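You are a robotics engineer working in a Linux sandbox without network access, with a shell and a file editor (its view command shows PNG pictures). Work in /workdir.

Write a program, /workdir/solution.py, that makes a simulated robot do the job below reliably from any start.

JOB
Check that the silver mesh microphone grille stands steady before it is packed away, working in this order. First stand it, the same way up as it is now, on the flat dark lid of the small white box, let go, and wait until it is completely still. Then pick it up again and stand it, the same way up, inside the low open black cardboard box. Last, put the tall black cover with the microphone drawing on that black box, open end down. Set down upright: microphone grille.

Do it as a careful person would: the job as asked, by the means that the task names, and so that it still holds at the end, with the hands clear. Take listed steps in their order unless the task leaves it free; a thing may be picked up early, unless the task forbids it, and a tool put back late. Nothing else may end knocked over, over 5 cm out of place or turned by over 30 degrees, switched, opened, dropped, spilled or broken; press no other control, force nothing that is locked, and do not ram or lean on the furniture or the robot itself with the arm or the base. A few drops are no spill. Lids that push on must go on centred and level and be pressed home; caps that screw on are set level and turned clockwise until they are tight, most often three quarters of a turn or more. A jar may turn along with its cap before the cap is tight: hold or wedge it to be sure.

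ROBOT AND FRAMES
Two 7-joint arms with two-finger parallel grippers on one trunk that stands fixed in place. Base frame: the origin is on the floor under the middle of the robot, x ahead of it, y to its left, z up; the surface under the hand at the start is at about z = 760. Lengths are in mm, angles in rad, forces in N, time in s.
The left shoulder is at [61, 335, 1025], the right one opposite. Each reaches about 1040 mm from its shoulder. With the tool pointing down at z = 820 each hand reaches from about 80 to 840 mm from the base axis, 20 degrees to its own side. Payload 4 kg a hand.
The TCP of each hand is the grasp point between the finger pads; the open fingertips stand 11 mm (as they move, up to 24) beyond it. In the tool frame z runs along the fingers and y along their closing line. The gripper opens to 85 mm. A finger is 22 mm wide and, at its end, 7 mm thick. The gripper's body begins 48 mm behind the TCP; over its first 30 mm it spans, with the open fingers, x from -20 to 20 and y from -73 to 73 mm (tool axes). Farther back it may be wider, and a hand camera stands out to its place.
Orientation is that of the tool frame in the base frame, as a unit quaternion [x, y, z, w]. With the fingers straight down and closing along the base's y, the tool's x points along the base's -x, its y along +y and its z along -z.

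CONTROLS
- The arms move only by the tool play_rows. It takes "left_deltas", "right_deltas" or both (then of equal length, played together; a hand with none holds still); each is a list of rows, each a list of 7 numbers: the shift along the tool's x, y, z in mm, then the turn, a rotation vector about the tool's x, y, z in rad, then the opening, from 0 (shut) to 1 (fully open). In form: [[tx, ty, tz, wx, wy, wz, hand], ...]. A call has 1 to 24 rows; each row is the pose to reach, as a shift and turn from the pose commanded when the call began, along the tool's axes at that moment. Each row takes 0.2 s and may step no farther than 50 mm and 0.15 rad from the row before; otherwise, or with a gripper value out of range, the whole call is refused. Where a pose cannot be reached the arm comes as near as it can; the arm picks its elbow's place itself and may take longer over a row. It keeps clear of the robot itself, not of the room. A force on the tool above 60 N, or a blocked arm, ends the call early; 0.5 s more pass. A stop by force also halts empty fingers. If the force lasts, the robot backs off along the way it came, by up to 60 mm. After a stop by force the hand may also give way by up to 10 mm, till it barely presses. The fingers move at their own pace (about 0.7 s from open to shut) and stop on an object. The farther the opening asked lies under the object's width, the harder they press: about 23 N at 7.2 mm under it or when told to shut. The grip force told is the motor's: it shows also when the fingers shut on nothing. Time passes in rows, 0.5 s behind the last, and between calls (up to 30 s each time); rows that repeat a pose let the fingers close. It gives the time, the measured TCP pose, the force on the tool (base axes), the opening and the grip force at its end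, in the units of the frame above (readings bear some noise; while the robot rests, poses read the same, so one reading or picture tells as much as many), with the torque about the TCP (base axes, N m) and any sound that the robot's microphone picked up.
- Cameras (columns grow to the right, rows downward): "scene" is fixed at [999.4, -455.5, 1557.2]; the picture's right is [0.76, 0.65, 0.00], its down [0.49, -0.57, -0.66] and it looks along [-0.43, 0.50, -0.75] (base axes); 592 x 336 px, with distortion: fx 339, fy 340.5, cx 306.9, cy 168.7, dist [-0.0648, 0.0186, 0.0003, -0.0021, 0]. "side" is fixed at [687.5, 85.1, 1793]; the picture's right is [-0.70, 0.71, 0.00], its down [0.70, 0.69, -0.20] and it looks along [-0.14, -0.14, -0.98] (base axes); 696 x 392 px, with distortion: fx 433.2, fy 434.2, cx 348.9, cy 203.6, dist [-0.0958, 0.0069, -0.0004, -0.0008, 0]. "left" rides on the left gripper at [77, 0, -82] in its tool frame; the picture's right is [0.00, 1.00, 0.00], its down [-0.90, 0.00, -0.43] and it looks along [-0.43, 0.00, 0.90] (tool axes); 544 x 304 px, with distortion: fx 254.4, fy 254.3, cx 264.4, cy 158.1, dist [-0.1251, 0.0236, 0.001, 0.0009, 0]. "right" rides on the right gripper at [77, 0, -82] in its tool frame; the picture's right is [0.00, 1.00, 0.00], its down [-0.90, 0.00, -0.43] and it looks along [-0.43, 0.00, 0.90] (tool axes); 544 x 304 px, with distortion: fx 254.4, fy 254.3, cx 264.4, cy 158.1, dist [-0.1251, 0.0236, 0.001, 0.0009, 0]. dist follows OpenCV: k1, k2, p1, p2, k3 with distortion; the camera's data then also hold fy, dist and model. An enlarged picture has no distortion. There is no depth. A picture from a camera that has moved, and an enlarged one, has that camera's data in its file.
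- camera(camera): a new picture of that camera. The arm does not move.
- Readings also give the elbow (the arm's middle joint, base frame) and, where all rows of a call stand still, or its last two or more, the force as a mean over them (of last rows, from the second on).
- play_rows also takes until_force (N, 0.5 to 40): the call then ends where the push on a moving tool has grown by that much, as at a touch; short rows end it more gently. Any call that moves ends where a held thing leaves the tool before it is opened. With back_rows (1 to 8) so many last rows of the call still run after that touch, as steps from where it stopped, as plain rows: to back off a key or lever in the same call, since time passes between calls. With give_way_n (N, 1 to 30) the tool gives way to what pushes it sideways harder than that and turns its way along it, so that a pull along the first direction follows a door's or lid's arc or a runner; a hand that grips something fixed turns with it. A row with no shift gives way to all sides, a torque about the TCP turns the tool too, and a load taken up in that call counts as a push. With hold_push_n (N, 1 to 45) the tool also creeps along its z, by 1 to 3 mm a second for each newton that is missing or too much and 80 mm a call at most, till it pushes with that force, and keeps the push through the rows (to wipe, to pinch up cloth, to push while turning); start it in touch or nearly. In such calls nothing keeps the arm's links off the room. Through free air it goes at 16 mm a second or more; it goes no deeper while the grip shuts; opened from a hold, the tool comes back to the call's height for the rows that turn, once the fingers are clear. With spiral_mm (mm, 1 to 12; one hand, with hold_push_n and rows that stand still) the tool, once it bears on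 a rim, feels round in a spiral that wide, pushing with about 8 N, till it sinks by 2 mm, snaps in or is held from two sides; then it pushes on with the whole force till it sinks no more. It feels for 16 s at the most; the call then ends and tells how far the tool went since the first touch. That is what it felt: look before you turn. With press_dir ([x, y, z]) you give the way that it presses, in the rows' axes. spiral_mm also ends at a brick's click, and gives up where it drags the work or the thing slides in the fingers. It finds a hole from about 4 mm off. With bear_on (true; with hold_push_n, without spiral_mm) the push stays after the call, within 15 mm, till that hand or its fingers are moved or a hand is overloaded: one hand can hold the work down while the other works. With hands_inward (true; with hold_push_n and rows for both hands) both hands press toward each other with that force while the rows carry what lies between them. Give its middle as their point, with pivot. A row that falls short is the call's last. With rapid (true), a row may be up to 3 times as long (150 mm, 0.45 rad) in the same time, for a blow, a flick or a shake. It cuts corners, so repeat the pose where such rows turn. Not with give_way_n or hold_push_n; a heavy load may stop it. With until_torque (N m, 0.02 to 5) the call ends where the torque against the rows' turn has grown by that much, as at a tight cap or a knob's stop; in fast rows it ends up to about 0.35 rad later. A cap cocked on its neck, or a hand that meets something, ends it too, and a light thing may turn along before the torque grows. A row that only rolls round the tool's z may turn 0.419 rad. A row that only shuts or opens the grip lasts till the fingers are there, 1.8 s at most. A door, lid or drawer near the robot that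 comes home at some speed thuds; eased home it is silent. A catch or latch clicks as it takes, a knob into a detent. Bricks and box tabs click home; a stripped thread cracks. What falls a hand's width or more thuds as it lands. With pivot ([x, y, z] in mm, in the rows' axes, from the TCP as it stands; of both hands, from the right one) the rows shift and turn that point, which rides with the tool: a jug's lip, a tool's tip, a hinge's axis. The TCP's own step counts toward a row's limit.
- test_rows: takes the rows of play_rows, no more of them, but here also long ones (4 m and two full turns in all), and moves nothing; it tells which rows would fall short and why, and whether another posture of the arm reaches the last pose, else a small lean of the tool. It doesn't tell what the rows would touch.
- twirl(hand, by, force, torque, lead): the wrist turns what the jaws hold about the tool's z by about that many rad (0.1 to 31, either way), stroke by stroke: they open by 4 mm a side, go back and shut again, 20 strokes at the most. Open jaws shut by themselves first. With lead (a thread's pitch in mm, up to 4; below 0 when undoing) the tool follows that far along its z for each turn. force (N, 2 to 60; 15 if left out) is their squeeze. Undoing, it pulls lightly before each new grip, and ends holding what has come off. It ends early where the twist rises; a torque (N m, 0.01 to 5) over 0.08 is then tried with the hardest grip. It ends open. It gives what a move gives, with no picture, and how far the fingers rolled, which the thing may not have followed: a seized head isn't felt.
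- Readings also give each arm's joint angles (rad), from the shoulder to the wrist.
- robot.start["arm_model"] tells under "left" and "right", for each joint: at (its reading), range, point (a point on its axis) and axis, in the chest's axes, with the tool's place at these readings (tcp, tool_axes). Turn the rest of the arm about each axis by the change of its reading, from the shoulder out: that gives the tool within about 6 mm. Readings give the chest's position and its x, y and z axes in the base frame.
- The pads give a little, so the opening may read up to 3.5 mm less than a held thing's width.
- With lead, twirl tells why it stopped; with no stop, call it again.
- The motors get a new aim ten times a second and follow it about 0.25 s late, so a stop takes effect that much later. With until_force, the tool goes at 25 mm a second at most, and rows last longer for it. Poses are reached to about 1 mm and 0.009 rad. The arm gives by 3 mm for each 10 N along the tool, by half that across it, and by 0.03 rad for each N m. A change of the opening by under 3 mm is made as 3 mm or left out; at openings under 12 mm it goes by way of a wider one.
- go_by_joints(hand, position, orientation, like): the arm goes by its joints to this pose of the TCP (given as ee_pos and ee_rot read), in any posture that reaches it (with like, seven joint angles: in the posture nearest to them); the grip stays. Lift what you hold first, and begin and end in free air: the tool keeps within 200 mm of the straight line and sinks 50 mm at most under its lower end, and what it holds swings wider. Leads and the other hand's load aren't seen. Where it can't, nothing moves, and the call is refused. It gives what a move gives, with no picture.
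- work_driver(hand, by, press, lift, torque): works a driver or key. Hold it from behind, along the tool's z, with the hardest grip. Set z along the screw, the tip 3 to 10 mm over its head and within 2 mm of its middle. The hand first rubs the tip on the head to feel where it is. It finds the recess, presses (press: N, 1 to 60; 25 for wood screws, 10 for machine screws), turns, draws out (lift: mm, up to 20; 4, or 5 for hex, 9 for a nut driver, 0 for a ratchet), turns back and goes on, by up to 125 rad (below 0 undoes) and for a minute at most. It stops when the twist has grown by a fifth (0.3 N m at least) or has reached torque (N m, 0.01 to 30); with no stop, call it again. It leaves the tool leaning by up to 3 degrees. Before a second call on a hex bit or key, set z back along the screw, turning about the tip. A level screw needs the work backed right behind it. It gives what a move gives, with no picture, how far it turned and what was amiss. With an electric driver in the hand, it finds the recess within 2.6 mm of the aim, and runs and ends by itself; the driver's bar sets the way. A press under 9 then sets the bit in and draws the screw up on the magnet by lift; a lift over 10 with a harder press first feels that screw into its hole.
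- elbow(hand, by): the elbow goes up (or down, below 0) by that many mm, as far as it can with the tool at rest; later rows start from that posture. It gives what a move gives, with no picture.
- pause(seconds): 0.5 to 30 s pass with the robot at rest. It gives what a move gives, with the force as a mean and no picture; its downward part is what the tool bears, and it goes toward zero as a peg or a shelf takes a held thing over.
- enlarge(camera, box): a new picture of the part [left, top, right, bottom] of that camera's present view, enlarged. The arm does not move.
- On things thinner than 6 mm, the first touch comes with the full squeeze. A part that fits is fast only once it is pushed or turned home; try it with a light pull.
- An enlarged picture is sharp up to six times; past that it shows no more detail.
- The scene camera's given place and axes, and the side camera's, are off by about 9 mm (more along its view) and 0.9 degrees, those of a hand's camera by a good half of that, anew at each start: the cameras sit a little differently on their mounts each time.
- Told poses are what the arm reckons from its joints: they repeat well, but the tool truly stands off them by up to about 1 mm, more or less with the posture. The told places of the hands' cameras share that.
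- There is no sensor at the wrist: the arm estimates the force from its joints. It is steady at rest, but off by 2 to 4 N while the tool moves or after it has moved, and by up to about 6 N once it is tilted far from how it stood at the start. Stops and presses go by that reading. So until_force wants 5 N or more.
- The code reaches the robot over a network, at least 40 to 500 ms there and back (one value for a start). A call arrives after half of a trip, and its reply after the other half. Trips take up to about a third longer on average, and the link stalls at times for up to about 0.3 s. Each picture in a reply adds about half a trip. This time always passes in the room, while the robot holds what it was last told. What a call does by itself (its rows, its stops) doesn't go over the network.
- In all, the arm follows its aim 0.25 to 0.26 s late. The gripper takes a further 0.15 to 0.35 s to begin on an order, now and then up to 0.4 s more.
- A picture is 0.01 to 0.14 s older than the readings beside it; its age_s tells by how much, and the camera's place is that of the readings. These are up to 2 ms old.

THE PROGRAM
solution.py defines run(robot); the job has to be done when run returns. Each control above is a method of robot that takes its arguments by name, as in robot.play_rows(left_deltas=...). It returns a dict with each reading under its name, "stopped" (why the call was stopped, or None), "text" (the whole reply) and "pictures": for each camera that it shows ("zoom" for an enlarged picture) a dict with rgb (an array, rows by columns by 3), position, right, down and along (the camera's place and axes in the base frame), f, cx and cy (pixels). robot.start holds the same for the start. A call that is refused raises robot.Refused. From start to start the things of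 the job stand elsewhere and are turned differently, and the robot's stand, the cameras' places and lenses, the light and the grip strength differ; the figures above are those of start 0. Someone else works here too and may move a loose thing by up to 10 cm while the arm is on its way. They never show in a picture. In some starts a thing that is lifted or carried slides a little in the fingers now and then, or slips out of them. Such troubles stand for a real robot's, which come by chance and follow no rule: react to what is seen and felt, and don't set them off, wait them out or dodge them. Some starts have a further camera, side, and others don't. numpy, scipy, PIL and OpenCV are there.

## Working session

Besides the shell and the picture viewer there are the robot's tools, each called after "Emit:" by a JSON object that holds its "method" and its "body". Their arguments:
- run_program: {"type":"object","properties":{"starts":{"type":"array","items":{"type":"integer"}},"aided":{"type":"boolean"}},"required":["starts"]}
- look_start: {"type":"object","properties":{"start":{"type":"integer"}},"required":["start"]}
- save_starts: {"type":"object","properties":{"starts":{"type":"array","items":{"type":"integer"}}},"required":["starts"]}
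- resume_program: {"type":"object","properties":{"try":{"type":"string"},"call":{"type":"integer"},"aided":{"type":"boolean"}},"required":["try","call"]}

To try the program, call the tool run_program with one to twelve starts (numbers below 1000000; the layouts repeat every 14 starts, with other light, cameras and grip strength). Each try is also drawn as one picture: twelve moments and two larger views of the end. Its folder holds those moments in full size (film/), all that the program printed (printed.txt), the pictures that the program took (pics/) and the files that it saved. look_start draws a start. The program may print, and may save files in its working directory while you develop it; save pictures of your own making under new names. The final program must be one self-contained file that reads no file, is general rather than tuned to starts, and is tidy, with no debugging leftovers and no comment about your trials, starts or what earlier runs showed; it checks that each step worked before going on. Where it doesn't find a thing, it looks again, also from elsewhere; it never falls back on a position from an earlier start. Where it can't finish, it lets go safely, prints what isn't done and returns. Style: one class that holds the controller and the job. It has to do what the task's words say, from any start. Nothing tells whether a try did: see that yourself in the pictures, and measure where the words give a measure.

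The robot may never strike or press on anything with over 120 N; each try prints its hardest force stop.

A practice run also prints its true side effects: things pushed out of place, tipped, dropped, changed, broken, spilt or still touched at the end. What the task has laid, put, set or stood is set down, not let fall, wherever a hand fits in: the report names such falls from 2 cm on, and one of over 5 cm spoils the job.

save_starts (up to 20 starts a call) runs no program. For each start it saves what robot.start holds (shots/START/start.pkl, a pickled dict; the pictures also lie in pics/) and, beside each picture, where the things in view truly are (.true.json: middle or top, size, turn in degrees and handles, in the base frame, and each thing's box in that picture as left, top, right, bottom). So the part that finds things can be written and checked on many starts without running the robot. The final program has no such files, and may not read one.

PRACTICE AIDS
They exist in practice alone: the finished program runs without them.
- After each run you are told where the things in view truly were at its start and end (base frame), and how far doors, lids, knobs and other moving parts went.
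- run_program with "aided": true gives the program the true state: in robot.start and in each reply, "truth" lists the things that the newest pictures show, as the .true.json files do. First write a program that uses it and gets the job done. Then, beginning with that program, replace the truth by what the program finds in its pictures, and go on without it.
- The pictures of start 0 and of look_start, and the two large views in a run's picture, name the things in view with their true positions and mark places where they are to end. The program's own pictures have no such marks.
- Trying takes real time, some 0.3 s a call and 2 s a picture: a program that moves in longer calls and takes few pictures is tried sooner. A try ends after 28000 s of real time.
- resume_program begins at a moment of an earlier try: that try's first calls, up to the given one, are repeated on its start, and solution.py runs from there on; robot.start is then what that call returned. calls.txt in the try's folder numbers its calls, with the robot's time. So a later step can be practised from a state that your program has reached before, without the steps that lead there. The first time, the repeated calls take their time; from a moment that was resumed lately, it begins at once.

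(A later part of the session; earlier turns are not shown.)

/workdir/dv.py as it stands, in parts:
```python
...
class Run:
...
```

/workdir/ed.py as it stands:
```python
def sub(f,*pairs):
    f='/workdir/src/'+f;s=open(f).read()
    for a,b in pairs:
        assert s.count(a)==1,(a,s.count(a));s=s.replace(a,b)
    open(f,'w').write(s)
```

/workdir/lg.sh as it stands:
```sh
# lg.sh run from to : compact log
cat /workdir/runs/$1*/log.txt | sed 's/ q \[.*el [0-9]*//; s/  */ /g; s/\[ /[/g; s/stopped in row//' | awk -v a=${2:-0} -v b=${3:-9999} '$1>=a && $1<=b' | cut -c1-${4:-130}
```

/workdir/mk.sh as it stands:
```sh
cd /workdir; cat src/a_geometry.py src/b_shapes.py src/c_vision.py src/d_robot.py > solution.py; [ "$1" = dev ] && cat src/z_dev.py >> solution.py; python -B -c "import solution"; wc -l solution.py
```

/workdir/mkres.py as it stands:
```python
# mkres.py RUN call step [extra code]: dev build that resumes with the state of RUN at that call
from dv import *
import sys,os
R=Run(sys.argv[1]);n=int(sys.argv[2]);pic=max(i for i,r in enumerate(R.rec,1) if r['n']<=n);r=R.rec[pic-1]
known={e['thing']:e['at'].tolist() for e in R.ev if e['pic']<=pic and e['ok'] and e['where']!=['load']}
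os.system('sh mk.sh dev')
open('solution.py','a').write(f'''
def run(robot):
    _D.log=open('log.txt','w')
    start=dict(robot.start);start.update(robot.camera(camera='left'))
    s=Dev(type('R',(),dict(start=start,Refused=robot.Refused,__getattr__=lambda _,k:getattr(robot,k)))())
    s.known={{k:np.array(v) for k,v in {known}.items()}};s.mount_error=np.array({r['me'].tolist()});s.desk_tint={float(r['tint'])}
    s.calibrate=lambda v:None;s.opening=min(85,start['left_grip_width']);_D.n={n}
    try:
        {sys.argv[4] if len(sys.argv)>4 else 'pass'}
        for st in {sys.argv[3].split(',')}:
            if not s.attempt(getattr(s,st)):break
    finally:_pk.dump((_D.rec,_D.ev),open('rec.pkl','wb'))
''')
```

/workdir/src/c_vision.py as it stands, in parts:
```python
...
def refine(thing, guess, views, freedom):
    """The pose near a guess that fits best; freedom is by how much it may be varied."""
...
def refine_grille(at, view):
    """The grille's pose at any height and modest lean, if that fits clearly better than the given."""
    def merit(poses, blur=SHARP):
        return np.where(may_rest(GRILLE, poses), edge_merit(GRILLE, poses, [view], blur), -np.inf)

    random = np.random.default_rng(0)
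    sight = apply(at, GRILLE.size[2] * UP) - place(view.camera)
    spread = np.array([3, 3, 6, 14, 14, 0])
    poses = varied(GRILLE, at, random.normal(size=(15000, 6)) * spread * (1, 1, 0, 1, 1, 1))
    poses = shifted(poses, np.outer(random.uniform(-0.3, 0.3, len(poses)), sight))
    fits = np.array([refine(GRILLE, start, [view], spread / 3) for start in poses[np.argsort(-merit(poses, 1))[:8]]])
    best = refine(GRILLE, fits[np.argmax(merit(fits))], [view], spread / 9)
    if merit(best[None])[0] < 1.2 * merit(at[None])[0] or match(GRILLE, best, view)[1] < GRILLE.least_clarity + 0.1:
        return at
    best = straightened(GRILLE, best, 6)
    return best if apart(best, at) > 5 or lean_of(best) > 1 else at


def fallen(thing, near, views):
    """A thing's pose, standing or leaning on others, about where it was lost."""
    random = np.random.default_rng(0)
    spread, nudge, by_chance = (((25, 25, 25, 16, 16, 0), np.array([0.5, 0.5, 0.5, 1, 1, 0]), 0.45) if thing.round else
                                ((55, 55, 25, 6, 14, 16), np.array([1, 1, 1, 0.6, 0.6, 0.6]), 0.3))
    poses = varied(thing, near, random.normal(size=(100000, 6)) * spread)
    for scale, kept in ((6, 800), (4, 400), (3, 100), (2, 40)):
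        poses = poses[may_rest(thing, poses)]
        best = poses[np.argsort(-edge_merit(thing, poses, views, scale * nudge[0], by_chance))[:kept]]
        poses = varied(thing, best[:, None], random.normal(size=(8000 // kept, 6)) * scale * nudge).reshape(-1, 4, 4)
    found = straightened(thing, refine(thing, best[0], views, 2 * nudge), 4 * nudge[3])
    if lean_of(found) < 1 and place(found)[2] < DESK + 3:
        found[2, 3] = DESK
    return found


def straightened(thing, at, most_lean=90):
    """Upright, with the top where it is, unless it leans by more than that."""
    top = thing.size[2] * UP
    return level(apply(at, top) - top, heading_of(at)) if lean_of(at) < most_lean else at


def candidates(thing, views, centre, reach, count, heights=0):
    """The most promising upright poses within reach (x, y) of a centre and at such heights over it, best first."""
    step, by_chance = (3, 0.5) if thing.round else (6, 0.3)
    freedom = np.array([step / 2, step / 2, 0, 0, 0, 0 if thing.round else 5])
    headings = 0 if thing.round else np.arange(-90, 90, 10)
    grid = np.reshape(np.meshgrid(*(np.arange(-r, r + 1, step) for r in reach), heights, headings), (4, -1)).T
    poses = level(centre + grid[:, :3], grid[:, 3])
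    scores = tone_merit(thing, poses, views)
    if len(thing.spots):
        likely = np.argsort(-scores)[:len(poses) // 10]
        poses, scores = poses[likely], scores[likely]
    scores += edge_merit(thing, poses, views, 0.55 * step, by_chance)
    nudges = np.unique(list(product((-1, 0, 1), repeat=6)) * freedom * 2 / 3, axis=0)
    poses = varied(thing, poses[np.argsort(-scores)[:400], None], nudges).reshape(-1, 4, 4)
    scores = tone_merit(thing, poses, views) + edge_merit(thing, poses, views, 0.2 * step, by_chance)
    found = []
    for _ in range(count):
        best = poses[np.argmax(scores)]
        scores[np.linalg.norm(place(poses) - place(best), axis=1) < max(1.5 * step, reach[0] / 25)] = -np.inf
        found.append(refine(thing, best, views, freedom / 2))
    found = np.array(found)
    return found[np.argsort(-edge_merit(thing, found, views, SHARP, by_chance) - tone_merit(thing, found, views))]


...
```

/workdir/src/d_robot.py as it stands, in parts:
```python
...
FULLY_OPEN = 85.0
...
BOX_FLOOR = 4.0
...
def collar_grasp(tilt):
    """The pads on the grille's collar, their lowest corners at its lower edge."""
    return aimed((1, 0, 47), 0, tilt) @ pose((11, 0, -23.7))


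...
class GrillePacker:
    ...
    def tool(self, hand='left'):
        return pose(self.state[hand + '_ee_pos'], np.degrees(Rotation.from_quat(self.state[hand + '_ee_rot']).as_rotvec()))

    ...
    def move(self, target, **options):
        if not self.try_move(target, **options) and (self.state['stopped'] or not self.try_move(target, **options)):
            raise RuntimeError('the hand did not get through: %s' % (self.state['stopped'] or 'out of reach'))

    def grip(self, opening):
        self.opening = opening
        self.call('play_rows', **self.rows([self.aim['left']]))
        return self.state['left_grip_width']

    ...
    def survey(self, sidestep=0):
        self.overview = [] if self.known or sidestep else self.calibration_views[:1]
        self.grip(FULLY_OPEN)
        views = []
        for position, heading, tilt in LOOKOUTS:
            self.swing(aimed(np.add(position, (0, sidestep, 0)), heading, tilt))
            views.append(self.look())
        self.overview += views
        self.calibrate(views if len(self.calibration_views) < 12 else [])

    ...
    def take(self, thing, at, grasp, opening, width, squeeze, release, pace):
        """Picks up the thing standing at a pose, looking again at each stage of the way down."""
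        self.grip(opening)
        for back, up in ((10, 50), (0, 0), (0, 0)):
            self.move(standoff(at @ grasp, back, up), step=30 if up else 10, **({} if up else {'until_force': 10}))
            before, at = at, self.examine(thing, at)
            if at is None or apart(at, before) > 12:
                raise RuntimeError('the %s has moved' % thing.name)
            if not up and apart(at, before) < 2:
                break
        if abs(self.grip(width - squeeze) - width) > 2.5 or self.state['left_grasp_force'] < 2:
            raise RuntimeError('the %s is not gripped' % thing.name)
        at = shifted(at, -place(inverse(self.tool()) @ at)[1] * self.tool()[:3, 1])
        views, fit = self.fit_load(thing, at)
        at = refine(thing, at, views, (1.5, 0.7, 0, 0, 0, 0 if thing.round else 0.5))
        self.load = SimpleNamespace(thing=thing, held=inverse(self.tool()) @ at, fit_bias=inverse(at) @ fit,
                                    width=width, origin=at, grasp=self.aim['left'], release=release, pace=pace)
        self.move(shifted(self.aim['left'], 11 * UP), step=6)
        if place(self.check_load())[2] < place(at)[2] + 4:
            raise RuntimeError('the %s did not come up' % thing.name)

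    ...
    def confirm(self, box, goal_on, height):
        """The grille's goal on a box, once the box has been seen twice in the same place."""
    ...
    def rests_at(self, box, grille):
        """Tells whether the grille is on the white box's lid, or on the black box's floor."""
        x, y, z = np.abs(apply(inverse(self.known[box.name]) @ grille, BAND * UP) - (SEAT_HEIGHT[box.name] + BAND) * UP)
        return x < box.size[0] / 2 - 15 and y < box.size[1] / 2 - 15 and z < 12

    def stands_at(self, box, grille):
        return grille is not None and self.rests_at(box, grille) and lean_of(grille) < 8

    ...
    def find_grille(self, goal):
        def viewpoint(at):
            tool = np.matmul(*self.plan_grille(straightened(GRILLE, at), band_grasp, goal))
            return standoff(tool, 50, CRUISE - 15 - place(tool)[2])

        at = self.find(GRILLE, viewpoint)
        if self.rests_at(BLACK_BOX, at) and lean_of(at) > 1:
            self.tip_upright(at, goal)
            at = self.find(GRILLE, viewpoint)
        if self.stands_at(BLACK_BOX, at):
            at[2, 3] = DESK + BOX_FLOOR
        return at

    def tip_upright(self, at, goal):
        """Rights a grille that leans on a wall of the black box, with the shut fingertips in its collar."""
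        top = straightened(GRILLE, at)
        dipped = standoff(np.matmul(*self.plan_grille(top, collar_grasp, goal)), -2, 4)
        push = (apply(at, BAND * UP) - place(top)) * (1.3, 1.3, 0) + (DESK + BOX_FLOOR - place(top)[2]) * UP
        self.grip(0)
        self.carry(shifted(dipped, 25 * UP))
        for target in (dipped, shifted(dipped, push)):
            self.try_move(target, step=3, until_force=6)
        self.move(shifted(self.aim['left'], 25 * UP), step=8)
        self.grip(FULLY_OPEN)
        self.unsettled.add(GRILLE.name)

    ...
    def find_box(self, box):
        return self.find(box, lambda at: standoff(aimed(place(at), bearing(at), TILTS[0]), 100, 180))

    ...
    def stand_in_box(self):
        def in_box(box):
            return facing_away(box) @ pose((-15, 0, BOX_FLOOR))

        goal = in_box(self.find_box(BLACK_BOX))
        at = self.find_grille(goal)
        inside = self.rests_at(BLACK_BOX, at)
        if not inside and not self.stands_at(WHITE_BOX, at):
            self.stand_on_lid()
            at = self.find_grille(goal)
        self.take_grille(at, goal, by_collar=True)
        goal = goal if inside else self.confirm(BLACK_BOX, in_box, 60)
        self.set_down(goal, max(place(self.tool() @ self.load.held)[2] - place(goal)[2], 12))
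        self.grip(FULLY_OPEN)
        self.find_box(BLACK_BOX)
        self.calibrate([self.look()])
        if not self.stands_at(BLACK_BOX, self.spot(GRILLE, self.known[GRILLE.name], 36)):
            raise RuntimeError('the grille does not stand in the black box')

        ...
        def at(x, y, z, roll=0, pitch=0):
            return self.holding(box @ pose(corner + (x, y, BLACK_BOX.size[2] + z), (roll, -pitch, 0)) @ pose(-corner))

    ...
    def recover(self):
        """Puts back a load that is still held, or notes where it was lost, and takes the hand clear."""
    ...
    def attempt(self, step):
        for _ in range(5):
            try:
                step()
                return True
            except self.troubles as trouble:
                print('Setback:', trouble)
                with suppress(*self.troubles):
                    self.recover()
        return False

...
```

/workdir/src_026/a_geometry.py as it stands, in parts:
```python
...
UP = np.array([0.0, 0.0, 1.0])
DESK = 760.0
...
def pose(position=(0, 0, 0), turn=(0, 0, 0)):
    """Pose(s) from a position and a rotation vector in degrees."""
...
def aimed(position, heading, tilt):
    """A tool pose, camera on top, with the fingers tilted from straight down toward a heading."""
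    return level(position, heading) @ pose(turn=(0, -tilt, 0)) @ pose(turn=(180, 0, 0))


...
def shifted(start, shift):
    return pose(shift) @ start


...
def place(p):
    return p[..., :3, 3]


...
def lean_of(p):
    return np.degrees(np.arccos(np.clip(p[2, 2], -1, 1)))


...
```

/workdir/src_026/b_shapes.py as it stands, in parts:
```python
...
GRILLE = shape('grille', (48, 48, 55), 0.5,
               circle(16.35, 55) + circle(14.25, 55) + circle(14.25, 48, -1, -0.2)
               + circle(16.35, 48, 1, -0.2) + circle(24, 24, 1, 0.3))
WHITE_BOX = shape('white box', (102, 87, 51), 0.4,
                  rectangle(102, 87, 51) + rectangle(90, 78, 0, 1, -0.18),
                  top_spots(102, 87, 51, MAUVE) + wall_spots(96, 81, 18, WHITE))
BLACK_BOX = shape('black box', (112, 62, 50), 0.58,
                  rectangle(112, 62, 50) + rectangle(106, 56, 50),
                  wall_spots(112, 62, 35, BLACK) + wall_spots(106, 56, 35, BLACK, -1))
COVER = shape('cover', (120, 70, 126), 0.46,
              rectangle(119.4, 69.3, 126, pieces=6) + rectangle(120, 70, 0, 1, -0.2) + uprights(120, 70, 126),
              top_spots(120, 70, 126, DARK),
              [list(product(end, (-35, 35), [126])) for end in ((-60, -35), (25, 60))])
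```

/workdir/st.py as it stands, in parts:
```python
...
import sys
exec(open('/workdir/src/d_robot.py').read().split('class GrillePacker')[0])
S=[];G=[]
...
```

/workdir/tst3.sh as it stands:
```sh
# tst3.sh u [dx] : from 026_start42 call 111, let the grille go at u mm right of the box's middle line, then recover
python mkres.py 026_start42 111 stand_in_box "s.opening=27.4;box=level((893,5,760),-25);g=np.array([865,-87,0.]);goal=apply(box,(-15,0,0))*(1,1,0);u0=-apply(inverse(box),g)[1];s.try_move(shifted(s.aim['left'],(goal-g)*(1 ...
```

```bash
cd /workdir && sh lg.sh 034_start42 110 240 150 | grep -v go_b
```

```text
112 187.0 play [865.3 -7.8 893.9] az -25 t 55 F [-0.5, -1.1, -0.1] w 30.7 20.7 
113 188.2 MOVED microphone grille [876.0, -14.0, 850.0] -28.0 -> [882.0, 7.0, 794.0] -24.0 25
113 188.2 play [865.2 -7.8 893.7] az -25 t 55 F [-0.5, -1.6, 0.3] w 39.6 0.1 
114 189.9 paus [865.2 -7.8 893.6] az -25 t 55 F [-0.6, -1.6, 0.2] w 39.6 0.0 
115 191.0 play [865.2 -7.9 893.7] az -25 t 55 F [-0.7, -1.5, 0.3] w 46.8 0.0 
116 192.3 play [865. -7.6 923.6] az -25 t 55 F [0.2, -1.0, -0.6] w 46.8 0.0 
117 193.8 play [865.1 -7.5 923.8] az -25 t 55 F [0.2, -1.0, -0.6] w 85.2 0.1 
117 193.8 ===== stand_in_box
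118 194.7 play [864.9 -7.9 939. ] az -25 t 55 F [1.0, -0.3, -0.3] w 85.2 0.1 
119 195.9 play [800.7 43.8 940.1] az -22 t 55 F [0.2, -2.0, 1.3] w 85.2 0.1 
121 195.9 see black box pic 2 [893.1 6.6 760. ] err [0.1 1.6 0. 0.2 0. 0. ] m 1.00 0.67 0.00
122 197.7 play [800.5 44.4 939.7] az -22 t 55 F [-0.4, -2.3, 1.1] w 85.2 0.1 
123 198.6 play [800.9 44.1 968.9] az -22 t 55 F [-0.8, -0.4, 0.1] w 85.2 0.0 
124 200.2 play [640. 108.7 990.3] az -22 t 55 F [0.1, -1.4, 0.2] w 85.2 0.0 
136 236.0 play [835.7 49.8 955.7] az -25 t 55 F [-0.8, -0.6, 0.4] w 85.2 0.1 
137 236.0 see grille pic 8 [880.1 -2.1 768.9] err [-0.4 0.9 -0.5 0. 31. 32. ] m 1.00 0.72 0.00
138 238.9 play [835.5 50. 956. ] az -25 t 55 F [-0.7, -0.5, 0.3] w 0.0 25.2 
139 240.0 play [875.8 30.5 955.5] az -25 t 55 F [-1.6, 0.1, 0.9] w 0.0 25.1 
140 241.5 play [876.9 30.3 860.3] az -24 t 55 F [-1.2, -1.4, 1.1] w 0.0 25.2 
141 244.0 play [876.9 30.4 838.6] az -24 t 55 F [-0.8, -0.6, 4.3] w 0.0 24.9 
142 245.7 paus [877. 30.4 838.6] az -24 t 55 F [-0.6, -0.6, 4.4] w 0.0 25.4 
143 248.0 MOVED microphone grille [883.0, 11.0, 793.0] -23.0 -> [882.0, 2.0, 793.0] -25.0 8
143 248.0 play [871.9 9.1 837.3] az -25 t 55 F [-0.3, 0.0, 3.2] w 0.0 25.4 
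144 249.4 play [871. 9.2 859. ] az -25 t 55 F [0.1, -0.8, -2.1] w 0.0 24.8 
145 251.1 paus [871.1 9.1 858.7] az -25 t 55 F [0.1, -0.8, -2.1] w 0.0 25.2 
146 253.0 play [871.1 9.1 858.8] az -25 t 55 F [0.0, -0.8, -2.1] w 84.7 0.0 
147 253.9 play [871.1 9.1 858.8] az -25 t 55 F [0.0, -0.8, -2.2] w 84.7 0.1 
148 255.3 play [871.7 9.5 968.4] az -25 t 55 F [-0.7, -1.0, -0.6] w 84.7 0.0 
149 257.5 play [640.4 102.7 990.4] az -25 t 55 F [0.3, -1.0, 0.8] w 84.7 0.1 
161 290.5 play [831. 25.1 954.4] az -25 t 55 F [-1.7, -0.2, -0.4] w 84.7 0.0 
162 290.5 see grille pic 14 [882.7 1.4 765.6] err [-1.3 1.4 2.1 0. 0. 0. ] m 1.00 0.74 0.00
163 292.8 play [830.9 25.6 954.4] az -25 t 55 F [-0.8, -0.4, -0.6] w 48.0 0.2 
164 294.2 play [862.4 11.1 883.5] az -25 t 55 F [-0.7, -1.0, 0.5] w 48.0 0.2 
165 294.2 see grille pic 15 [883.1 1.1 764. ] err [-0.9 1.1 0.5 0. 0. 0. ] m 1.00 0.75 0.00
166 297.8 play [871.7 6.1 833.5] az -25 t 55 F [-1.4, -1.3, 1.6] w 48.0 0.0 
167 297.8 see grille pic 16 [883.4 1.2 764. ] err [-0.6 1.2 0.5 0. 0. 0. ] m 1.00 0.76 0.00
168 299.8 play [871.8 6.2 833.7] az -25 t 55 F [-1.7, -0.9, 1.8] w 30.5 16.8 
170 301.4 play [871.8 6.5 843.8] az -25 t 55 F [-1.1, -0.6, 0.0] w 30.5 20.4 
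171 301.4 load grille pic 18 [883.2 0.6 774.1] err [0.2 0.6 -0.4 0. 0. 0. ] shift [0. 0. 0.] [0. 0. 0.]
172 303.2 play [867.9 18.2 846.1] az -25 t 55 F [-1.3, -1.8, -0.1] w 30.5 20.4 
173 303.2 load grille pic 19 [879.3 12.3 776.4] err [-0.7 0.3 -0.1 0. 0. 0. ] shift [0. 0. 0.] [0. 0. 0.]
174 304.6 play [868.1 18.2 844.4] az -25 t 55 F [-0.4, -2.3, 0.2] w 30.5 20.2 
175 304.6 load grille pic 20 [879.6 12.4 774.7] err [-0.4 0.4 0.2 0. 0. 0. ] shift [0. 0. -0.] [0. 0. 0.]
176 307.2 play [868.1 18.9 833.8] az -25 t 55 F [-0.4, -1.0, 3.2] w 30.5 20.6 STOP  7 (left hand): the force on the tool changed by as much as was ask
177 307.2 load grille pic 21 [879.6 13.1 764.1] err [-0.4 0.1 -0.4 0. 0. 0. ] shift [0. 0. 0.] [0. 0. 0.]
178 309.1 play [868. 19. 833.6] az -25 t 55 F [-0.5, -0.8, 2.7] w 38.9 0.1 
179 310.6 play [868.2 18.9 858.8] az -25 t 55 F [-0.1, -0.7, -1.2] w 38.9 0.1 
180 312.2 play [868.1 18.9 858.9] az -25 t 55 F [-0.2, -0.7, -1.1] w 85.2 0.0 
181 313.5 play [867.4 19.2 937.8] az -25 t 55 F [0.1, -1.7, 0.2] w 85.2 0.0 
182 314.8 play [800.2 42.6 940.4] az -21 t 55 F [-0.4, -0.3, -0.8] w 85.2 0.0 
184 314.8 see black box pic 23 [892. 2.7 760. ] err [-0. 1.7 0. 0.3 0. 0. ] m 1.00 0.68 0.00
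187 314.8 see grille pic 26 [879.1 13.3 764.1] err [-0.9 0.3 0.6 0. 0. 0. ] m 1.00 0.76 0.00
```

```bash
cd /workdir && cat > e1.py <<'E'
from ed import sub
sub('d_robot.py',
("goal)), -2, 4)","goal)), -2, 5)"),("(1.3, 1.3, 0)","(1.2, 1.2, 0)"),
("""        goal = goal if inside else self.confirm(BLACK_BOX, in_box, 60)
""","""        goal = self.load.origin if inside else self.confirm(BLACK_BOX, in_box, 60)
"""))
E
python e1.py; sh tst3.sh 8
```

```text
1090 solution.py
```

Emit:
{"method": "resume_program", "body": {"try": "026_start42", "call": 111, "aided": true}}

```text
start 42: the program ran to its end; ended at 315 s after 75 calls; force stops 0; side effects: none; picture: runs/035_start42/film.png
truly, at the start (base frame, mm): microphone grille middle [462.0, 9.0, 787.0], turned -81.0 degrees; cable box lid middle [868.0, -88.0, 807.0], turned -112.0 degrees; microphone box top [893.0, 5.0, 764.0], turned -115.0 degrees; microphone box lid middle [480.0, -93.0, 823.0], turned -113.0 degrees; microphone box middle [893.0, 5.0, 785.0], turned -115.0 degrees; music keyboard cord middle [621.0, -87.0, 768.0]; earphone case lid middle [430.0, 450.0, 779.0], turned to -0.0 degrees (shut 0.0, open 120.0); earphone case middle [430.0, 450.0, 766.0], turned -90.0 degrees; top c piano key middle [662.0, 46.0, 783.0], turned to -0.0 degrees (shut 0.0, open 4.0); high b piano key middle [671.0, 63.0, 783.0], turned to -0.0 degrees (shut 0.0, open 4.0); high a piano key middle [681.0, 83.0, 783.0], turned to -0.0 degrees (shut 0.0, open 4.0); high g piano key middle [693.0, 100.0, 783.0], turned to -0.0 degrees (shut 0.0, open 4.0); mouse pad middle [653.0, 334.0, 761.0], turned -118.0 degrees; high f piano key middle [709.0, 114.0, 783.0], turned to -0.0 degrees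 (shut 0.0, open 4.0); high a sharp piano key middle [697.0, 58.0, 787.0], turned to -0.0 degrees (shut 0.0, open 4.0); high e piano key middle [720.0, 129.0, 783.0], turned to -0.0 degrees (shut 0.0, open 4.0)
truly, at the end (base frame, mm): microphone grille middle [879.0, 6.0, 791.0], turned -26.0 degrees; cable box lid middle [868.0, -88.0, 807.0], turned -112.0 degrees; microphone box top [893.0, 5.0, 764.0], turned -115.0 degrees; microphone box lid middle [480.0, -93.0, 823.0], turned -113.0 degrees; microphone box middle [893.0, 5.0, 785.0], turned -115.0 degrees; remote mute button middle [947.0, 70.0, 921.0], slid to -0.0 (shut 0.0, open 1.0); remote control middle [949.0, 74.0, 915.0], turned -116.0 degrees; wooden palm rest middle [773.0, 31.0, 770.0], turned -124.0 degrees; rack power switch middle [919.0, 121.0, 837.0], turned to 11.0 degrees (shut -11.0, open 11.0); high f sharp piano key middle [722.0, 91.0, 787.0], turned to -0.0 degrees (shut 0.0, open 4.0); high g sharp piano key middle [710.0, 75.0, 787.0], turned to -0.0 degrees (shut 0.0, open 4.0); high d sharp piano key middle [746.0, 124.0, 787.0], turned to -0.0 degrees (shut 0.0, open 4.0); high a sharp piano key middle [697.0, 58.0, 787.0], turned to -0.0 degrees (shut 0.0, open 4.0); high c sharp piano key middle [758.0, 141.0, 787.0], turned to -0.0 degrees (shut 0.0, open 4.0); jack adapter middle [891.0, 151.0, 807.0], turned -115.0 degrees; high f piano key middle [709.0, 114.0, 783.0], turned to -0.0 degrees (shut 0.0, open 4.0)
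truly, parts that move: earphone case lid turns from 0 (shut) to 120 (open) degrees: -0 at the start, -0 to -0 on the way, -0 at the end; top c piano key turns from 0 (shut) to 4 (open) degrees: -0 at the start, -0 to -0 on the way, -0 at the end; high b piano key turns from 0 (shut) to 4 (open) degrees: -0 at the start, -0 to -0 on the way, -0 at the end; high a piano key turns from 0 (shut) to 4 (open) degrees: -0 at the start, -0 to -0 on the way, -0 at the end; high g piano key turns from 0 (shut) to 4 (open) degrees: -0 at the start, -0 to -0 on the way, -0 at the end; high f piano key turns from 0 (shut) to 4 (open) degrees: -0 at the start, -0 to -0 on the way, -0 at the end; high a sharp piano key turns from 0 (shut) to 4 (open) degrees: -0 at the start, -0 to -0 on the way, -0 at the end; high e piano key turns from 0 (shut) to 4 (open) degrees: -0 at the start, -0 to -0 on the way, -0 at the end
```

```bash
cd /workdir && sh lg.sh 035_start42 110 240 130 | grep -v "go_b\|w 8[45]"; sh tst3.sh 29
```

```text
112 187.2 play [867.6 9. 893.7] az -25 t 55 F [-0.6, -3.0, -0.5] w 30.5 20.1 
113 188.7 MOVED microphone grille [878.0, 3.0, 848.0] -26.0 -> [879.0, 6.0, 791.0] -26.0 0
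113 188.7 play [867.7 8.9 893.9] az -25 t 55 F [-0.7, -3.1, -0.1] w 40.3 0.1 
114 190.4 paus [867.7 8.9 893.7] az -25 t 55 F [-0.8, -3.0, -0.1] w 40.3 0.1 
115 191.5 play [867.7 9. 893.7] az -25 t 55 F [-0.8, -3.0, -0.2] w 47.5 0.2 
116 192.9 play [867.1 8.6 923.8] az -25 t 55 F [0.0, -1.1, -0.6] w 47.5 0.1 
117 194.4 ===== stand_in_box
121 196.7 see black box pic 2 [892.7 6.1 760. ] err [-0.3 1.1 0. -0.2 0. 0. ] m 1.00 0.68 0.00
137 237.2 see grille pic 8 [882.1 9.2 762.7] err [1.3 1.7 -0.9 0. 5. 0. ] m 1.00 0.68 0.00
138 240.0 play [827. 32.5 954.9] az -25 t 55 F [-0.7, -1.0, -0.6] w 0.0 24.9 
139 241.1 play [868.9 10.4 955. ] az -25 t 55 F [-1.5, -0.3, -0.2] w 0.0 25.2 
140 242.6 play [869.3 10.7 861.2] az -25 t 55 F [0.1, -1.7, 0.6] w 0.0 25.0 
141 245.1 play [869.6 11. 837.3] az -25 t 55 F [-1.4, -1.0, 1.6] w 0.0 24.9 
142 246.2 play [871.6 12.7 838.6] az -25 t 55 F [-1.5, -0.5, 0.6] w 0.0 25.8 
143 247.7 play [871.5 12.5 863.7] az -25 t 55 F [-0.3, -0.8, -1.2] w 0.0 25.3 
160 288.2 see grille pic 14 [877.1 7.3 766.1] err [-1.9 1.3 2.6 0. 0. 0. ] m 1.00 0.73 0.00
161 291.3 play [825.8 31. 954.7] az -25 t 55 F [-1.6, -0.8, 0.5] w 48.0 0.1 
162 292.7 play [856.3 16.7 883.2] az -25 t 55 F [-0.4, -1.0, 0.9] w 48.0 0.0 
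163 292.7 see grille pic 15 [878.2 6.9 764. ] err [-0.8 0.9 0.5 0. 0. 0. ] m 1.00 0.75 0.00
164 296.2 play [867. 12. 833.8] az -25 t 55 F [-1.1, -1.4, 1.3] w 48.0 0.0 
165 296.2 see grille pic 16 [878.2 6.6 764. ] err [-0.8 0.6 0.5 0. 0. 0. ] m 1.00 0.77 0.00
166 298.4 play [867.1 12.4 834.2] az -25 t 55 F [-2.0, -2.3, 0.3] w 30.5 20.4 
168 300.1 play [866.8 12.3 844.8] az -25 t 55 F [-1.1, -1.1, -1.2] w 30.5 20.5 
169 300.1 load grille pic 18 [877.9 6.1 774.6] err [-0.1 0. 0.1 0. 0. 0. ] shift [0. 0. 0.] [0. 0. 0.]
170 301.5 play [866.8 12.4 846.4] az -25 t 55 F [-0.2, -1.1, -0.1] w 30.5 20.6 
171 301.5 load grille pic 19 [877.9 6.2 776.2] err [-0.1 0.1 -0.3 0. 0. 0. ] shift [-0. 0. -0.] [0. 0. 0.]
172 302.9 play [866.7 12.5 844.7] az -25 t 55 F [-1.0, -0.1, -0.1] w 30.5 20.2 
173 302.9 load grille pic 20 [877.6 6.2 774.5] err [-0.4 0.2 -0. 0. 0.2 0. ] shift [0. -0. 0.] [0. 0. 0.]
174 305.8 play [868. 12. 834.] az -25 t 55 F [-0.5, -0.3, 1.6] w 30.5 20.1 STOP  8 (left hand): the force on the tool changed by a
175 305.8 load grille pic 21 [879.3 5.5 763.9] err [0.2 0.5 -0.6 0. 0.3 0. ] shift [0. -0. 0.] [0. 0. 0.]
176 307.6 play [867.3 12.5 834. ] az -25 t 55 F [0.4, -1.9, 0.8] w 38.9 0.0 
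177 309.1 play [867.2 13. 858.5] az -25 t 55 F [-1.6, -1.0, -0.8] w 38.9 0.0 
182 313.5 see black box pic 23 [892.7 6.3 760. ] err [-0.3 1.3 0. 0.2 0. 0. ] m 1.00 0.68 0.00
185 313.5 see grille pic 26 [877.8 7.3 763.9] err [-1.2 1.3 0.4 0. 0. 0. ] m 1.00 0.74 0.00
1090 solution.py
```

Emit:
{"method": "resume_program", "body": {"try": "026_start42", "call": 111, "aided": true}}

```text
start 42: the program ran to its end; ended at 591 s after 254 calls; force stops 0; side effects: none; picture: runs/036_start42/film.png
truly, at the start (base frame, mm): microphone grille middle [462.0, 9.0, 787.0], turned -81.0 degrees; cable box lid middle [868.0, -88.0, 807.0], turned -112.0 degrees; microphone box top [893.0, 5.0, 764.0], turned -115.0 degrees; microphone box lid middle [480.0, -93.0, 823.0], turned -113.0 degrees; microphone box middle [893.0, 5.0, 785.0], turned -115.0 degrees; music keyboard cord middle [621.0, -87.0, 768.0]; earphone case lid middle [430.0, 450.0, 779.0], turned to -0.0 degrees (shut 0.0, open 120.0); earphone case middle [430.0, 450.0, 766.0], turned -90.0 degrees; top c piano key middle [662.0, 46.0, 783.0], turned to -0.0 degrees (shut 0.0, open 4.0); high b piano key middle [671.0, 63.0, 783.0], turned to -0.0 degrees (shut 0.0, open 4.0); high a piano key middle [681.0, 83.0, 783.0], turned to -0.0 degrees (shut 0.0, open 4.0); high g piano key middle [693.0, 100.0, 783.0], turned to -0.0 degrees (shut 0.0, open 4.0); mouse pad middle [653.0, 334.0, 761.0], turned -118.0 degrees; high f piano key middle [709.0, 114.0, 783.0], turned to -0.0 degrees (shut 0.0, open 4.0); high a sharp piano key middle [697.0, 58.0, 787.0], turned to -0.0 degrees (shut 0.0, open 4.0); high e piano key middle [720.0, 129.0, 783.0], turned to -0.0 degrees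 (shut 0.0, open 4.0)
truly, at the end (base frame, mm): microphone grille middle [882.0, 3.0, 792.0], turned -25.0 degrees; cable box lid middle [869.0, -88.0, 807.0], turned -112.0 degrees; microphone box top [893.0, 4.0, 764.0], turned -115.0 degrees; microphone box lid middle [480.0, -93.0, 823.0], turned -113.0 degrees; microphone box middle [893.0, 4.0, 785.0], turned -115.0 degrees; remote mute button middle [947.0, 70.0, 921.0], slid to -0.0 (shut 0.0, open 1.0); remote control middle [949.0, 74.0, 915.0], turned -116.0 degrees; wooden palm rest middle [773.0, 31.0, 770.0], turned -124.0 degrees; rack power switch middle [919.0, 121.0, 837.0], turned to 11.0 degrees (shut -11.0, open 11.0); high f sharp piano key middle [722.0, 91.0, 787.0], turned to -0.0 degrees (shut 0.0, open 4.0); high g sharp piano key middle [710.0, 75.0, 787.0], turned to -0.0 degrees (shut 0.0, open 4.0); high d sharp piano key middle [746.0, 124.0, 787.0], turned to -0.0 degrees (shut 0.0, open 4.0); high a sharp piano key middle [697.0, 58.0, 787.0], turned to -0.0 degrees (shut 0.0, open 4.0); high c sharp piano key middle [758.0, 141.0, 787.0], turned to -0.0 degrees (shut 0.0, open 4.0); jack adapter middle [891.0, 151.0, 807.0], turned -115.0 degrees; high f piano key middle [709.0, 114.0, 783.0], turned to -0.0 degrees (shut 0.0, open 4.0)
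truly, parts that move: earphone case lid turns from 0 (shut) to 120 (open) degrees: -0 at the start, -0 to -0 on the way, -0 at the end; top c piano key turns from 0 (shut) to 4 (open) degrees: -0 at the start, -0 to -0 on the way, -0 at the end; high b piano key turns from 0 (shut) to 4 (open) degrees: -0 at the start, -0 to -0 on the way, -0 at the end; high a piano key turns from 0 (shut) to 4 (open) degrees: -0 at the start, -0 to -0 on the way, -0 at the end; high g piano key turns from 0 (shut) to 4 (open) degrees: -0 at the start, -0 to -0 on the way, -0 at the end; high f piano key turns from 0 (shut) to 4 (open) degrees: -0 at the start, -0 to -0 on the way, -0 at the end; high a sharp piano key turns from 0 (shut) to 4 (open) degrees: -0 at the start, -0 to -0 on the way, -0 at the end; high e piano key turns from 0 (shut) to 4 (open) degrees: -0 at the start, -0 to -0 on the way, -0 at the end
Setback: the hand did not get through: stopped in row 12 (left hand): the held thing left the tool; the commanded pose is now the measured one
Setback: the hand did not get through: stopped in row 18 (left hand): the held thing left the tool; the commanded pose is now the measured one
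```

```bash
cd /workdir && sh lg.sh 036_start42 110 300 130 | grep  "MOVED\|PRINT\|grille"
```

```text
113 187.9 MOVED microphone grille [875.0, -18.0, 850.0] -28.0 -> [875.0, -18.0, 837.0] -26.0 0
138 234.3 see grille pic 9 [876.1 -18.1 806.1] err [1.1 -0.1 -3.4 0. 0. 0. ] m 1.00 0.63 0.00
160 275.2 see grille pic 19 [876. -18.1 806.8] err [1. -0.1 -2.7 0. 0. 0. ] m 1.00 0.64 0.00
163 279.3 see grille pic 20 [875.8 -18.1 806.8] err [0.8 -0.1 -2.7 0. 0. 0. ] m 1.00 0.68 0.00
165 282.9 see grille pic 21 [875.4 -17.2 806.8] err [0.4 0.8 -2.7 0. 0. 0. ] m 1.00 0.53 0.00
169 287.4 load grille pic 23 [876.5 -19.5 817.7] err [2.5 -0.5 -2.8 0. 0. 1. ] shift [0. 0. 0.] [0. 0. 0.]
173 290.5 load grille pic 25 [866.7 -85.2 836.6] err [2.7 -0.2 -2.9 0. 0. 1. ] shift [0. -0. 0.] [0. 0. 0.]
175 292.3 load grille pic 26 [866.7 -85.6 822. ] err [2.7 -0.6 -2.5 0. 0. 1. ] shift [0. 0. 0.] [0. 0. 0.]
177 295.5 load grille pic 27 [867.1 -85.5 808. ] err [1.9 -0.5 -3.6 0. 0.4 0. ] shift [0. 0. 0.] [0. 0. 0.]
183 303.6 see grille pic 29 [864.7 -84.4 808. ] err [0.7 0.6 -2.5 0. 0. 0. ] m 1.00 0.58 0.00
186 307.4 see grille pic 31 [864.7 -84.2 808. ] err [0.7 0.8 -2.5 0. 0. 0. ] m 1.00 0.58 0.00
190 311.5 see grille pic 33 [864.4 -84.7 808. ] err [0.4 0.3 -2.5 0. 0. 0. ] m 1.00 0.67 0.00
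193 316.1 see grille pic 34 [864.1 -84.4 808. ] err [0.1 0.6 -2.5 0. 0. 0. ] m 1.00 0.62 0.00
195 319.6 see grille pic 35 [864.3 -84.4 808. ] err [0.3 0.6 -2.5 0. 0. 0. ] m 1.00 0.62 0.00
199 323.6 load grille pic 37 [862.7 -84.8 816.2] err [-0.2 0.2 -3.3 0. 0.2 0. ] shift [0. 0. -0.] [0. 0. 0.]
201 327.6 PRINT Setback: the hand did not get through:  12 (left hand): the held thing left the tool; the commanded pose is now th
226 374.1 see grille pic 47 [873.3 -34.5 808.8] err [0.3 0.5 -1.7 0. 0. 0. ] m 1.00 0.66 0.00
248 416.4 see grille pic 57 [872.7 -34.2 809. ] err [-0.3 0.8 -1.5 0. 0. 0. ] m 1.00 0.67 0.00
251 420.5 see grille pic 58 [873. -34.6 809. ] err [-0. 0.4 -1.5 0. 0. 0. ] m 1.00 0.70 0.00
253 423.9 see grille pic 59 [873.3 -35. 809. ] err [0.3 -0. -1.5 0. 0. 0. ] m 1.00 0.61 0.00
257 427.6 load grille pic 61 [873.3 -34.9 820.3] err [1.3 0.1 -2.2 0. 0. 1. ] shift [0. -0. 0.] [0. 0. 0.]
262 430.4 load grille pic 64 [864.6 -84.6 838. ] err [-0.5 -0. -0.5 0. 2.6 3. ] shift [-2.4 -0.8 1.3] [0. -2.6 -0. ]
265 433.9 load grille pic 65 [866.7 -84.6 821.4] err [-0.3 -0.7 -1.1 0. 0.2 1. ] shift [0. -0. 0.] [0. 0. 0.]
267 436.9 load grille pic 66 [867.6 -85. 809.6] err [-0.5 -0.1 -1.9 0. 0.2 1. ] shift [0. 0. 0.] [0. 0. 0.]
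273 444.7 see grille pic 68 [867.7 -84.5 809.6] err [0.7 0.5 -0.9 0. 0. 0. ] m 1.00 0.68 0.00
276 448.6 see grille pic 70 [867.6 -84.5 809.6] err [0.6 0.5 -0.9 0. 0. 0. ] m 1.00 0.67 0.00
280 452.0 see grille pic 72 [867.6 -84.4 809.6] err [0.6 0.6 -0.9 0. 0. 0. ] m 1.00 0.67 0.00
283 455.6 see grille pic 73 [867.4 -84.5 809.6] err [0.4 0.5 -0.9 0. 0. 0. ] m 1.00 0.69 0.00
285 459.1 see grille pic 74 [868. -84.4 809.6] err [1. 0.6 -0.9 0. 0. 0. ] m 1.00 0.69 0.00
289 463.2 load grille pic 76 [868.1 -85. 819.8] err [0.1 -0. -1.7 0. 0.1 1. ] shift [0. 0. 0.] [0. 0. 0.]
291 468.0 PRINT Setback: the hand did not get through:  18 (left hand): the held thing left the tool; the commanded pose is now th
```

```bash
cd /workdir && sh lg.sh 036_start42 286 400 130 | grep -v "go_b\|w 8[45]"
```

```text
286 461.5 play [856.5 -79.4 880.2] az -25 t 55 F [-0.7, -1.1, 2.9] w 30.7 20.5 
288 463.2 play [857.1 -78.9 890.4] az -25 t 55 F [-0.7, -0.5, -0.9] w 30.7 20.0 
289 463.2 load grille pic 76 [868.1 -85. 819.8] err [0.1 -0. -1.7 0. 0.1 1. ] shift [0. 0. 0.] [0. 0. 0.]
290 463.2 see black box pic 77 [893.8 7.3 760. ] err [0.8 2.3 0. -0.3 0. 0. ] m 0.25 0.73 0.00
291 468.0 play [866.2 7.1 890.9] az -25 t 55 F [-0.8, -2.6, -0.2] w 27.1 0.1 STOP  18 (left hand): the held thing left the tool; t
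291 468.0 PRINT Setback: the hand did not get through:  18 (left hand): the held thing left the tool; the commanded pose is now th
292 469.7 paus [866. 7. 890.9] az -25 t 55 F [-0.6, -3.1, -1.0] w 27.1 0.0 
293 470.8 play [866. 7. 890.9] az -25 t 55 F [-0.5, -3.0, -0.9] w 34.1 0.1 
294 472.1 play [865.8 7.1 921.2] az -25 t 55 F [-0.6, -1.1, -1.6] w 34.1 0.0 
299 476.0 see black box pic 79 [892.7 6.5 760. ] err [-0.3 1.5 0. 0.2 0. 0. ] m 1.00 0.68 0.00
315 514.9 see grille pic 85 [884.8 1.2 764.8] err [2.4 1.4 -1.2 0. 10.9 12. ] m 1.00 0.72 0.00
316 517.8 play [834.6 37.9 956.4] az -25 t 55 F [-1.0, -1.1, 0.6] w 0.0 25.7 
317 518.9 play [875.5 16.2 955.9] az -25 t 55 F [-0.4, -0.8, 0.4] w 0.0 26.0 
318 520.4 play [876. 15.6 865.3] az -25 t 55 F [-1.8, -0.9, 1.0] w 0.0 25.6 
319 522.9 play [874.5 16. 838.4] az -25 t 55 F [0.0, -1.4, 1.3] w 0.0 25.6 
320 524.1 play [875.3 9.2 838.3] az -25 t 55 F [-1.1, -0.4, 0.4] w 0.0 26.4 
321 525.6 play [875.5 8.7 863.4] az -25 t 55 F [-0.4, -1.4, -0.8] w 0.0 25.9 
339 563.8 see grille pic 92 [878.4 3.3 768.8] err [-2.6 0.8 4.1 0. 6.8 6. ] m 1.00 0.78 0.00
340 566.5 play [831.9 33.4 955. ] az -24 t 55 F [0.0, -1.3, -0.4] w 48.5 0.0 
341 567.8 play [863.4 17.2 884.3] az -15 t 54 F [-0.4, -2.2, 0.4] w 48.5 0.1 
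342 567.8 see grille pic 93 [880.3 2.5 763.9] err [-0.6 0. -0.8 0. 6.8 6. ] m 1.00 0.72 0.00
343 571.2 play [874.7 13.9 833.7] az -16 t 54 F [-0.6, -1.0, 0.2] w 48.5 0.0 
344 571.2 see grille pic 94 [880.2 1.9 764. ] err [-0.7 -0.5 -0.7 0. 6.8 5. ] m 1.00 0.75 0.00
345 573.3 play [874.6 14. 834.3] az -16 t 54 F [-1.0, 0.2, 2.1] w 30.5 16.6 
347 574.8 play [874.4 13.5 844. ] az -16 t 54 F [0.4, -0.6, -2.1] w 30.5 19.2 
348 574.8 load grille pic 96 [880.3 1.3 773.7] err [-0.7 0.8 -1. 0. 6.7 7. ] shift [0. 0. 0.] [0. 0. 0.]
349 576.2 play [875. 14.3 846.9] az -16 t 54 F [-1.4, -0.5, -1.4] w 30.5 20.4 
350 576.2 load grille pic 97 [880.8 2. 776.6] err [-0.1 0.5 -1.1 0. 6.8 7. ] shift [-0. 0. 0.] [0. 0. 0.]
351 577.6 play [875.1 14.2 844.9] az -16 t 54 F [0.3, -1.5, -0.1] w 30.5 19.7 
352 577.6 load grille pic 98 [880.9 1.9 774.6] err [0. 0.4 -1.1 0. 6.8 7. ] shift [-0. 0. 0.] [0. 0. 0.]
353 580.4 play [874.7 13.8 834.3] az -16 t 54 F [-0.4, -0.7, 2.0] w 30.5 19.8 STOP  8 (left hand): the force on the tool changed b
354 580.4 load grille pic 99 [880.7 1.4 764. ] err [-0.3 -0. -1.7 0. 6.8 7. ] shift [0. 0. 0.] [0. 0. 0.]
355 582.2 play [874.7 13.8 834.2] az -16 t 54 F [-0.1, -0.3, 1.2] w 38.9 0.1 
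356 583.6 play [874.3 14. 858.8] az -16 t 54 F [0.0, -1.4, -1.6] w 38.9 0.0 
361 588.8 see black box pic 101 [892.3 5. 760. ] err [-0.7 1. 0. 0.3 0. 0. ] m 1.00 0.67 0.00
364 588.8 see grille pic 104 [883.9 5.9 764. ] err [1.9 2.9 -0.5 0. 0. 5. ] m 1.00 0.68 0.00
```

```bash
cd /workdir && cat > e1.py <<'E'
from ed import sub
sub('c_vision.py',
("""    found = straightened(thing, refine(thing, best[0], views, 2 * nudge), 4 * nudge[3])
    if lean_of(found) < 1 and place(found)[2] < DESK + 3:
        found[2, 3] = DESK
    return found
""","""    return settled(straightened(thing, refine(thing, best[0], views, 2 * nudge), 7 if thing.round else 2.5), DESK)
"""),
('''def candidates(''','''def settled(at, *heights):
    """An upright pose is put at whichever of these heights it nearly has."""
    gap = min((height - place(at)[2] for height in heights), key=abs)
    return shifted(at, gap * UP) if abs(gap) < 6 and lean_of(at) < 1 else at


def candidates('''),
("straightened(GRILLE, best, 6)","straightened(GRILLE, best, 7)"))
sub('d_robot.py',
('''    """The pads on the grille's collar, their lowest corners at its lower edge."""
    return aimed((1, 0, 47), 0, tilt)''','''    """The pads on the grille's collar, their lowest corners just under its lower edge."""
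    return aimed((1, 0, 45), 0, tilt)'''),
("goal)), -2, 5)","goal)), -2, 7)"),
("""        if self.stands_at(BLACK_BOX, at):
            at[2, 3] = DESK + BOX_FLOOR
        return at
""","""        return settled(at, DESK + BOX_FLOOR * self.rests_at(BLACK_BOX, at), DESK + WHITE_BOX.size[2])
"""),
("""        self.grip(FULLY_OPEN)
        self.unsettled.add(GRILLE.name)
""","""        self.grip(FULLY_OPEN)
        self.find_box(BLACK_BOX)
        self.unsettled.add(GRILLE.name)
"""),
("self.load.origin if inside else","in_box(self.known[BLACK_BOX.name]) if inside else"),
("self.move(shifted(self.aim['left'], 11 * UP), step=6)","self.move(shifted(self.tool(), 11 * UP), step=6)"),
("grasp=self.aim['left']","grasp=self.tool()"),
("        for _ in range(5):\n            try:","        for _ in range(7):\n            try:"))
E
python e1.py
cat > mkload.py <<'E'
# mkload.py RUN call thing step : resume with the load in hand; check it, recover, then go on
from dv import *
import sys,os
R=Run(sys.argv[1]);n=int(sys.argv[2]);pic=max(i for i,r in enumerate(R.rec,1) if r['n']<=n);r=R.rec[pic-1]
first=min(i for i in range(1,pic+1) if all(q['load'] for q in R.rec[i-1:pic]));g=R.rec[first-2]['tool'];held=R.rec[first-1]['load'][1]
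code=f"s.opening=67.5;s.load=SimpleNamespace(thing=COVER,held=np.array({held.tolist()}),fit_bias=pose(),width=70.2,origin=np.array({(g@held).tolist()}),grasp=np.array({g.tolist()}),release=85,pace=22);s.known['cover']=s.load.origin;s.recover()"
os.execvp('python',['python','mkres.py',sys.argv[1],sys.argv[2],sys.argv[3],code])
E
python mkload.py 026_start46 124 cover_box
```

```text
1092 solution.py
```

Emit:
{"method": "resume_program", "body": {"try": "026_start46", "call": 124, "aided": true}}

```text
start 46: the program ran to its end; ended at 428 s after 133 calls; force stops 0; side effects: none; picture: runs/037_start46/film.png
truly, at the start (base frame, mm): microphone grille middle [356.0, 57.0, 787.0], turned -65.0 degrees; cable box lid middle [918.0, -138.0, 807.0], turned -112.0 degrees; microphone box top [943.0, -45.0, 764.0], turned -115.0 degrees; microphone box lid middle [543.0, -155.0, 823.0], turned 66.0 degrees; microphone box middle [943.0, -45.0, 785.0], turned -115.0 degrees; music keyboard cord middle [671.0, -137.0, 768.0]; earphone case lid middle [480.0, 400.0, 779.0], turned to -0.0 degrees (shut 0.0, open 120.0); earphone case middle [480.0, 400.0, 766.0], turned -90.0 degrees
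truly, at the end (base frame, mm): microphone grille middle [931.0, -36.0, 791.0], turned 11.0 degrees; cable box lid middle [918.0, -138.0, 807.0], turned -112.0 degrees; microphone box top [945.0, -42.0, 764.0], turned -114.0 degrees; microphone box lid middle [945.0, -43.0, 827.0], turned 66.0 degrees; microphone box middle [945.0, -42.0, 785.0], turned -114.0 degrees; remote mute button middle [997.0, 20.0, 921.0], slid to -0.0 (shut 0.0, open 1.0); remote control middle [999.0, 24.0, 915.0], turned -116.0 degrees; rack power switch middle [969.0, 71.0, 837.0], turned to 11.0 degrees (shut -11.0, open 11.0); wooden palm rest middle [823.0, -19.0, 770.0], turned -124.0 degrees; jack adapter middle [941.0, 101.0, 807.0], turned -115.0 degrees; high f sharp piano key middle [772.0, 41.0, 787.0], turned to -0.0 degrees (shut 0.0, open 4.0); high d sharp piano key middle [796.0, 74.0, 787.0], turned to -0.0 degrees (shut 0.0, open 4.0); high g sharp piano key middle [760.0, 25.0, 787.0], turned to -0.0 degrees (shut 0.0, open 4.0); high c sharp piano key middle [808.0, 91.0, 787.0], turned to -0.0 degrees (shut 0.0, open 4.0); high a sharp piano key middle [747.0, 8.0, 787.0], turned to -0.0 degrees (shut 0.0, open 4.0); high f piano key middle [759.0, 64.0, 783.0], turned to -0.0 degrees (shut 0.0, open 4.0)
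truly, parts that move: earphone case lid turns from 0 (shut) to 120 (open) degrees: -0 at the start, -0 to -0 on the way, -0 at the end; top c piano key turns from 0 (shut) to 4 (open) degrees: -0 at the start, -0 to -0 on the way, -0 at the end; high b piano key turns from 0 (shut) to 4 (open) degrees: -0 at the start, -0 to -0 on the way, -0 at the end; high a sharp piano key turns from 0 (shut) to 4 (open) degrees: -0 at the start, -0 to -0 on the way, -0 at the end; high a piano key turns from 0 (shut) to 4 (open) degrees: -0 at the start, -0 to -0 on the way, -0 at the end; high g sharp piano key turns from 0 (shut) to 4 (open) degrees: -0 at the start, -0 to -0 on the way, -0 at the end; high g piano key turns from 0 (shut) to 4 (open) degrees: -0 at the start, -0 to -0 on the way, -0 at the end; high f sharp piano key turns from 0 (shut) to 4 (open) degrees: -0 at the start, -0 to -0 on the way, -0 at the end
Setback: the cover did not come up
```

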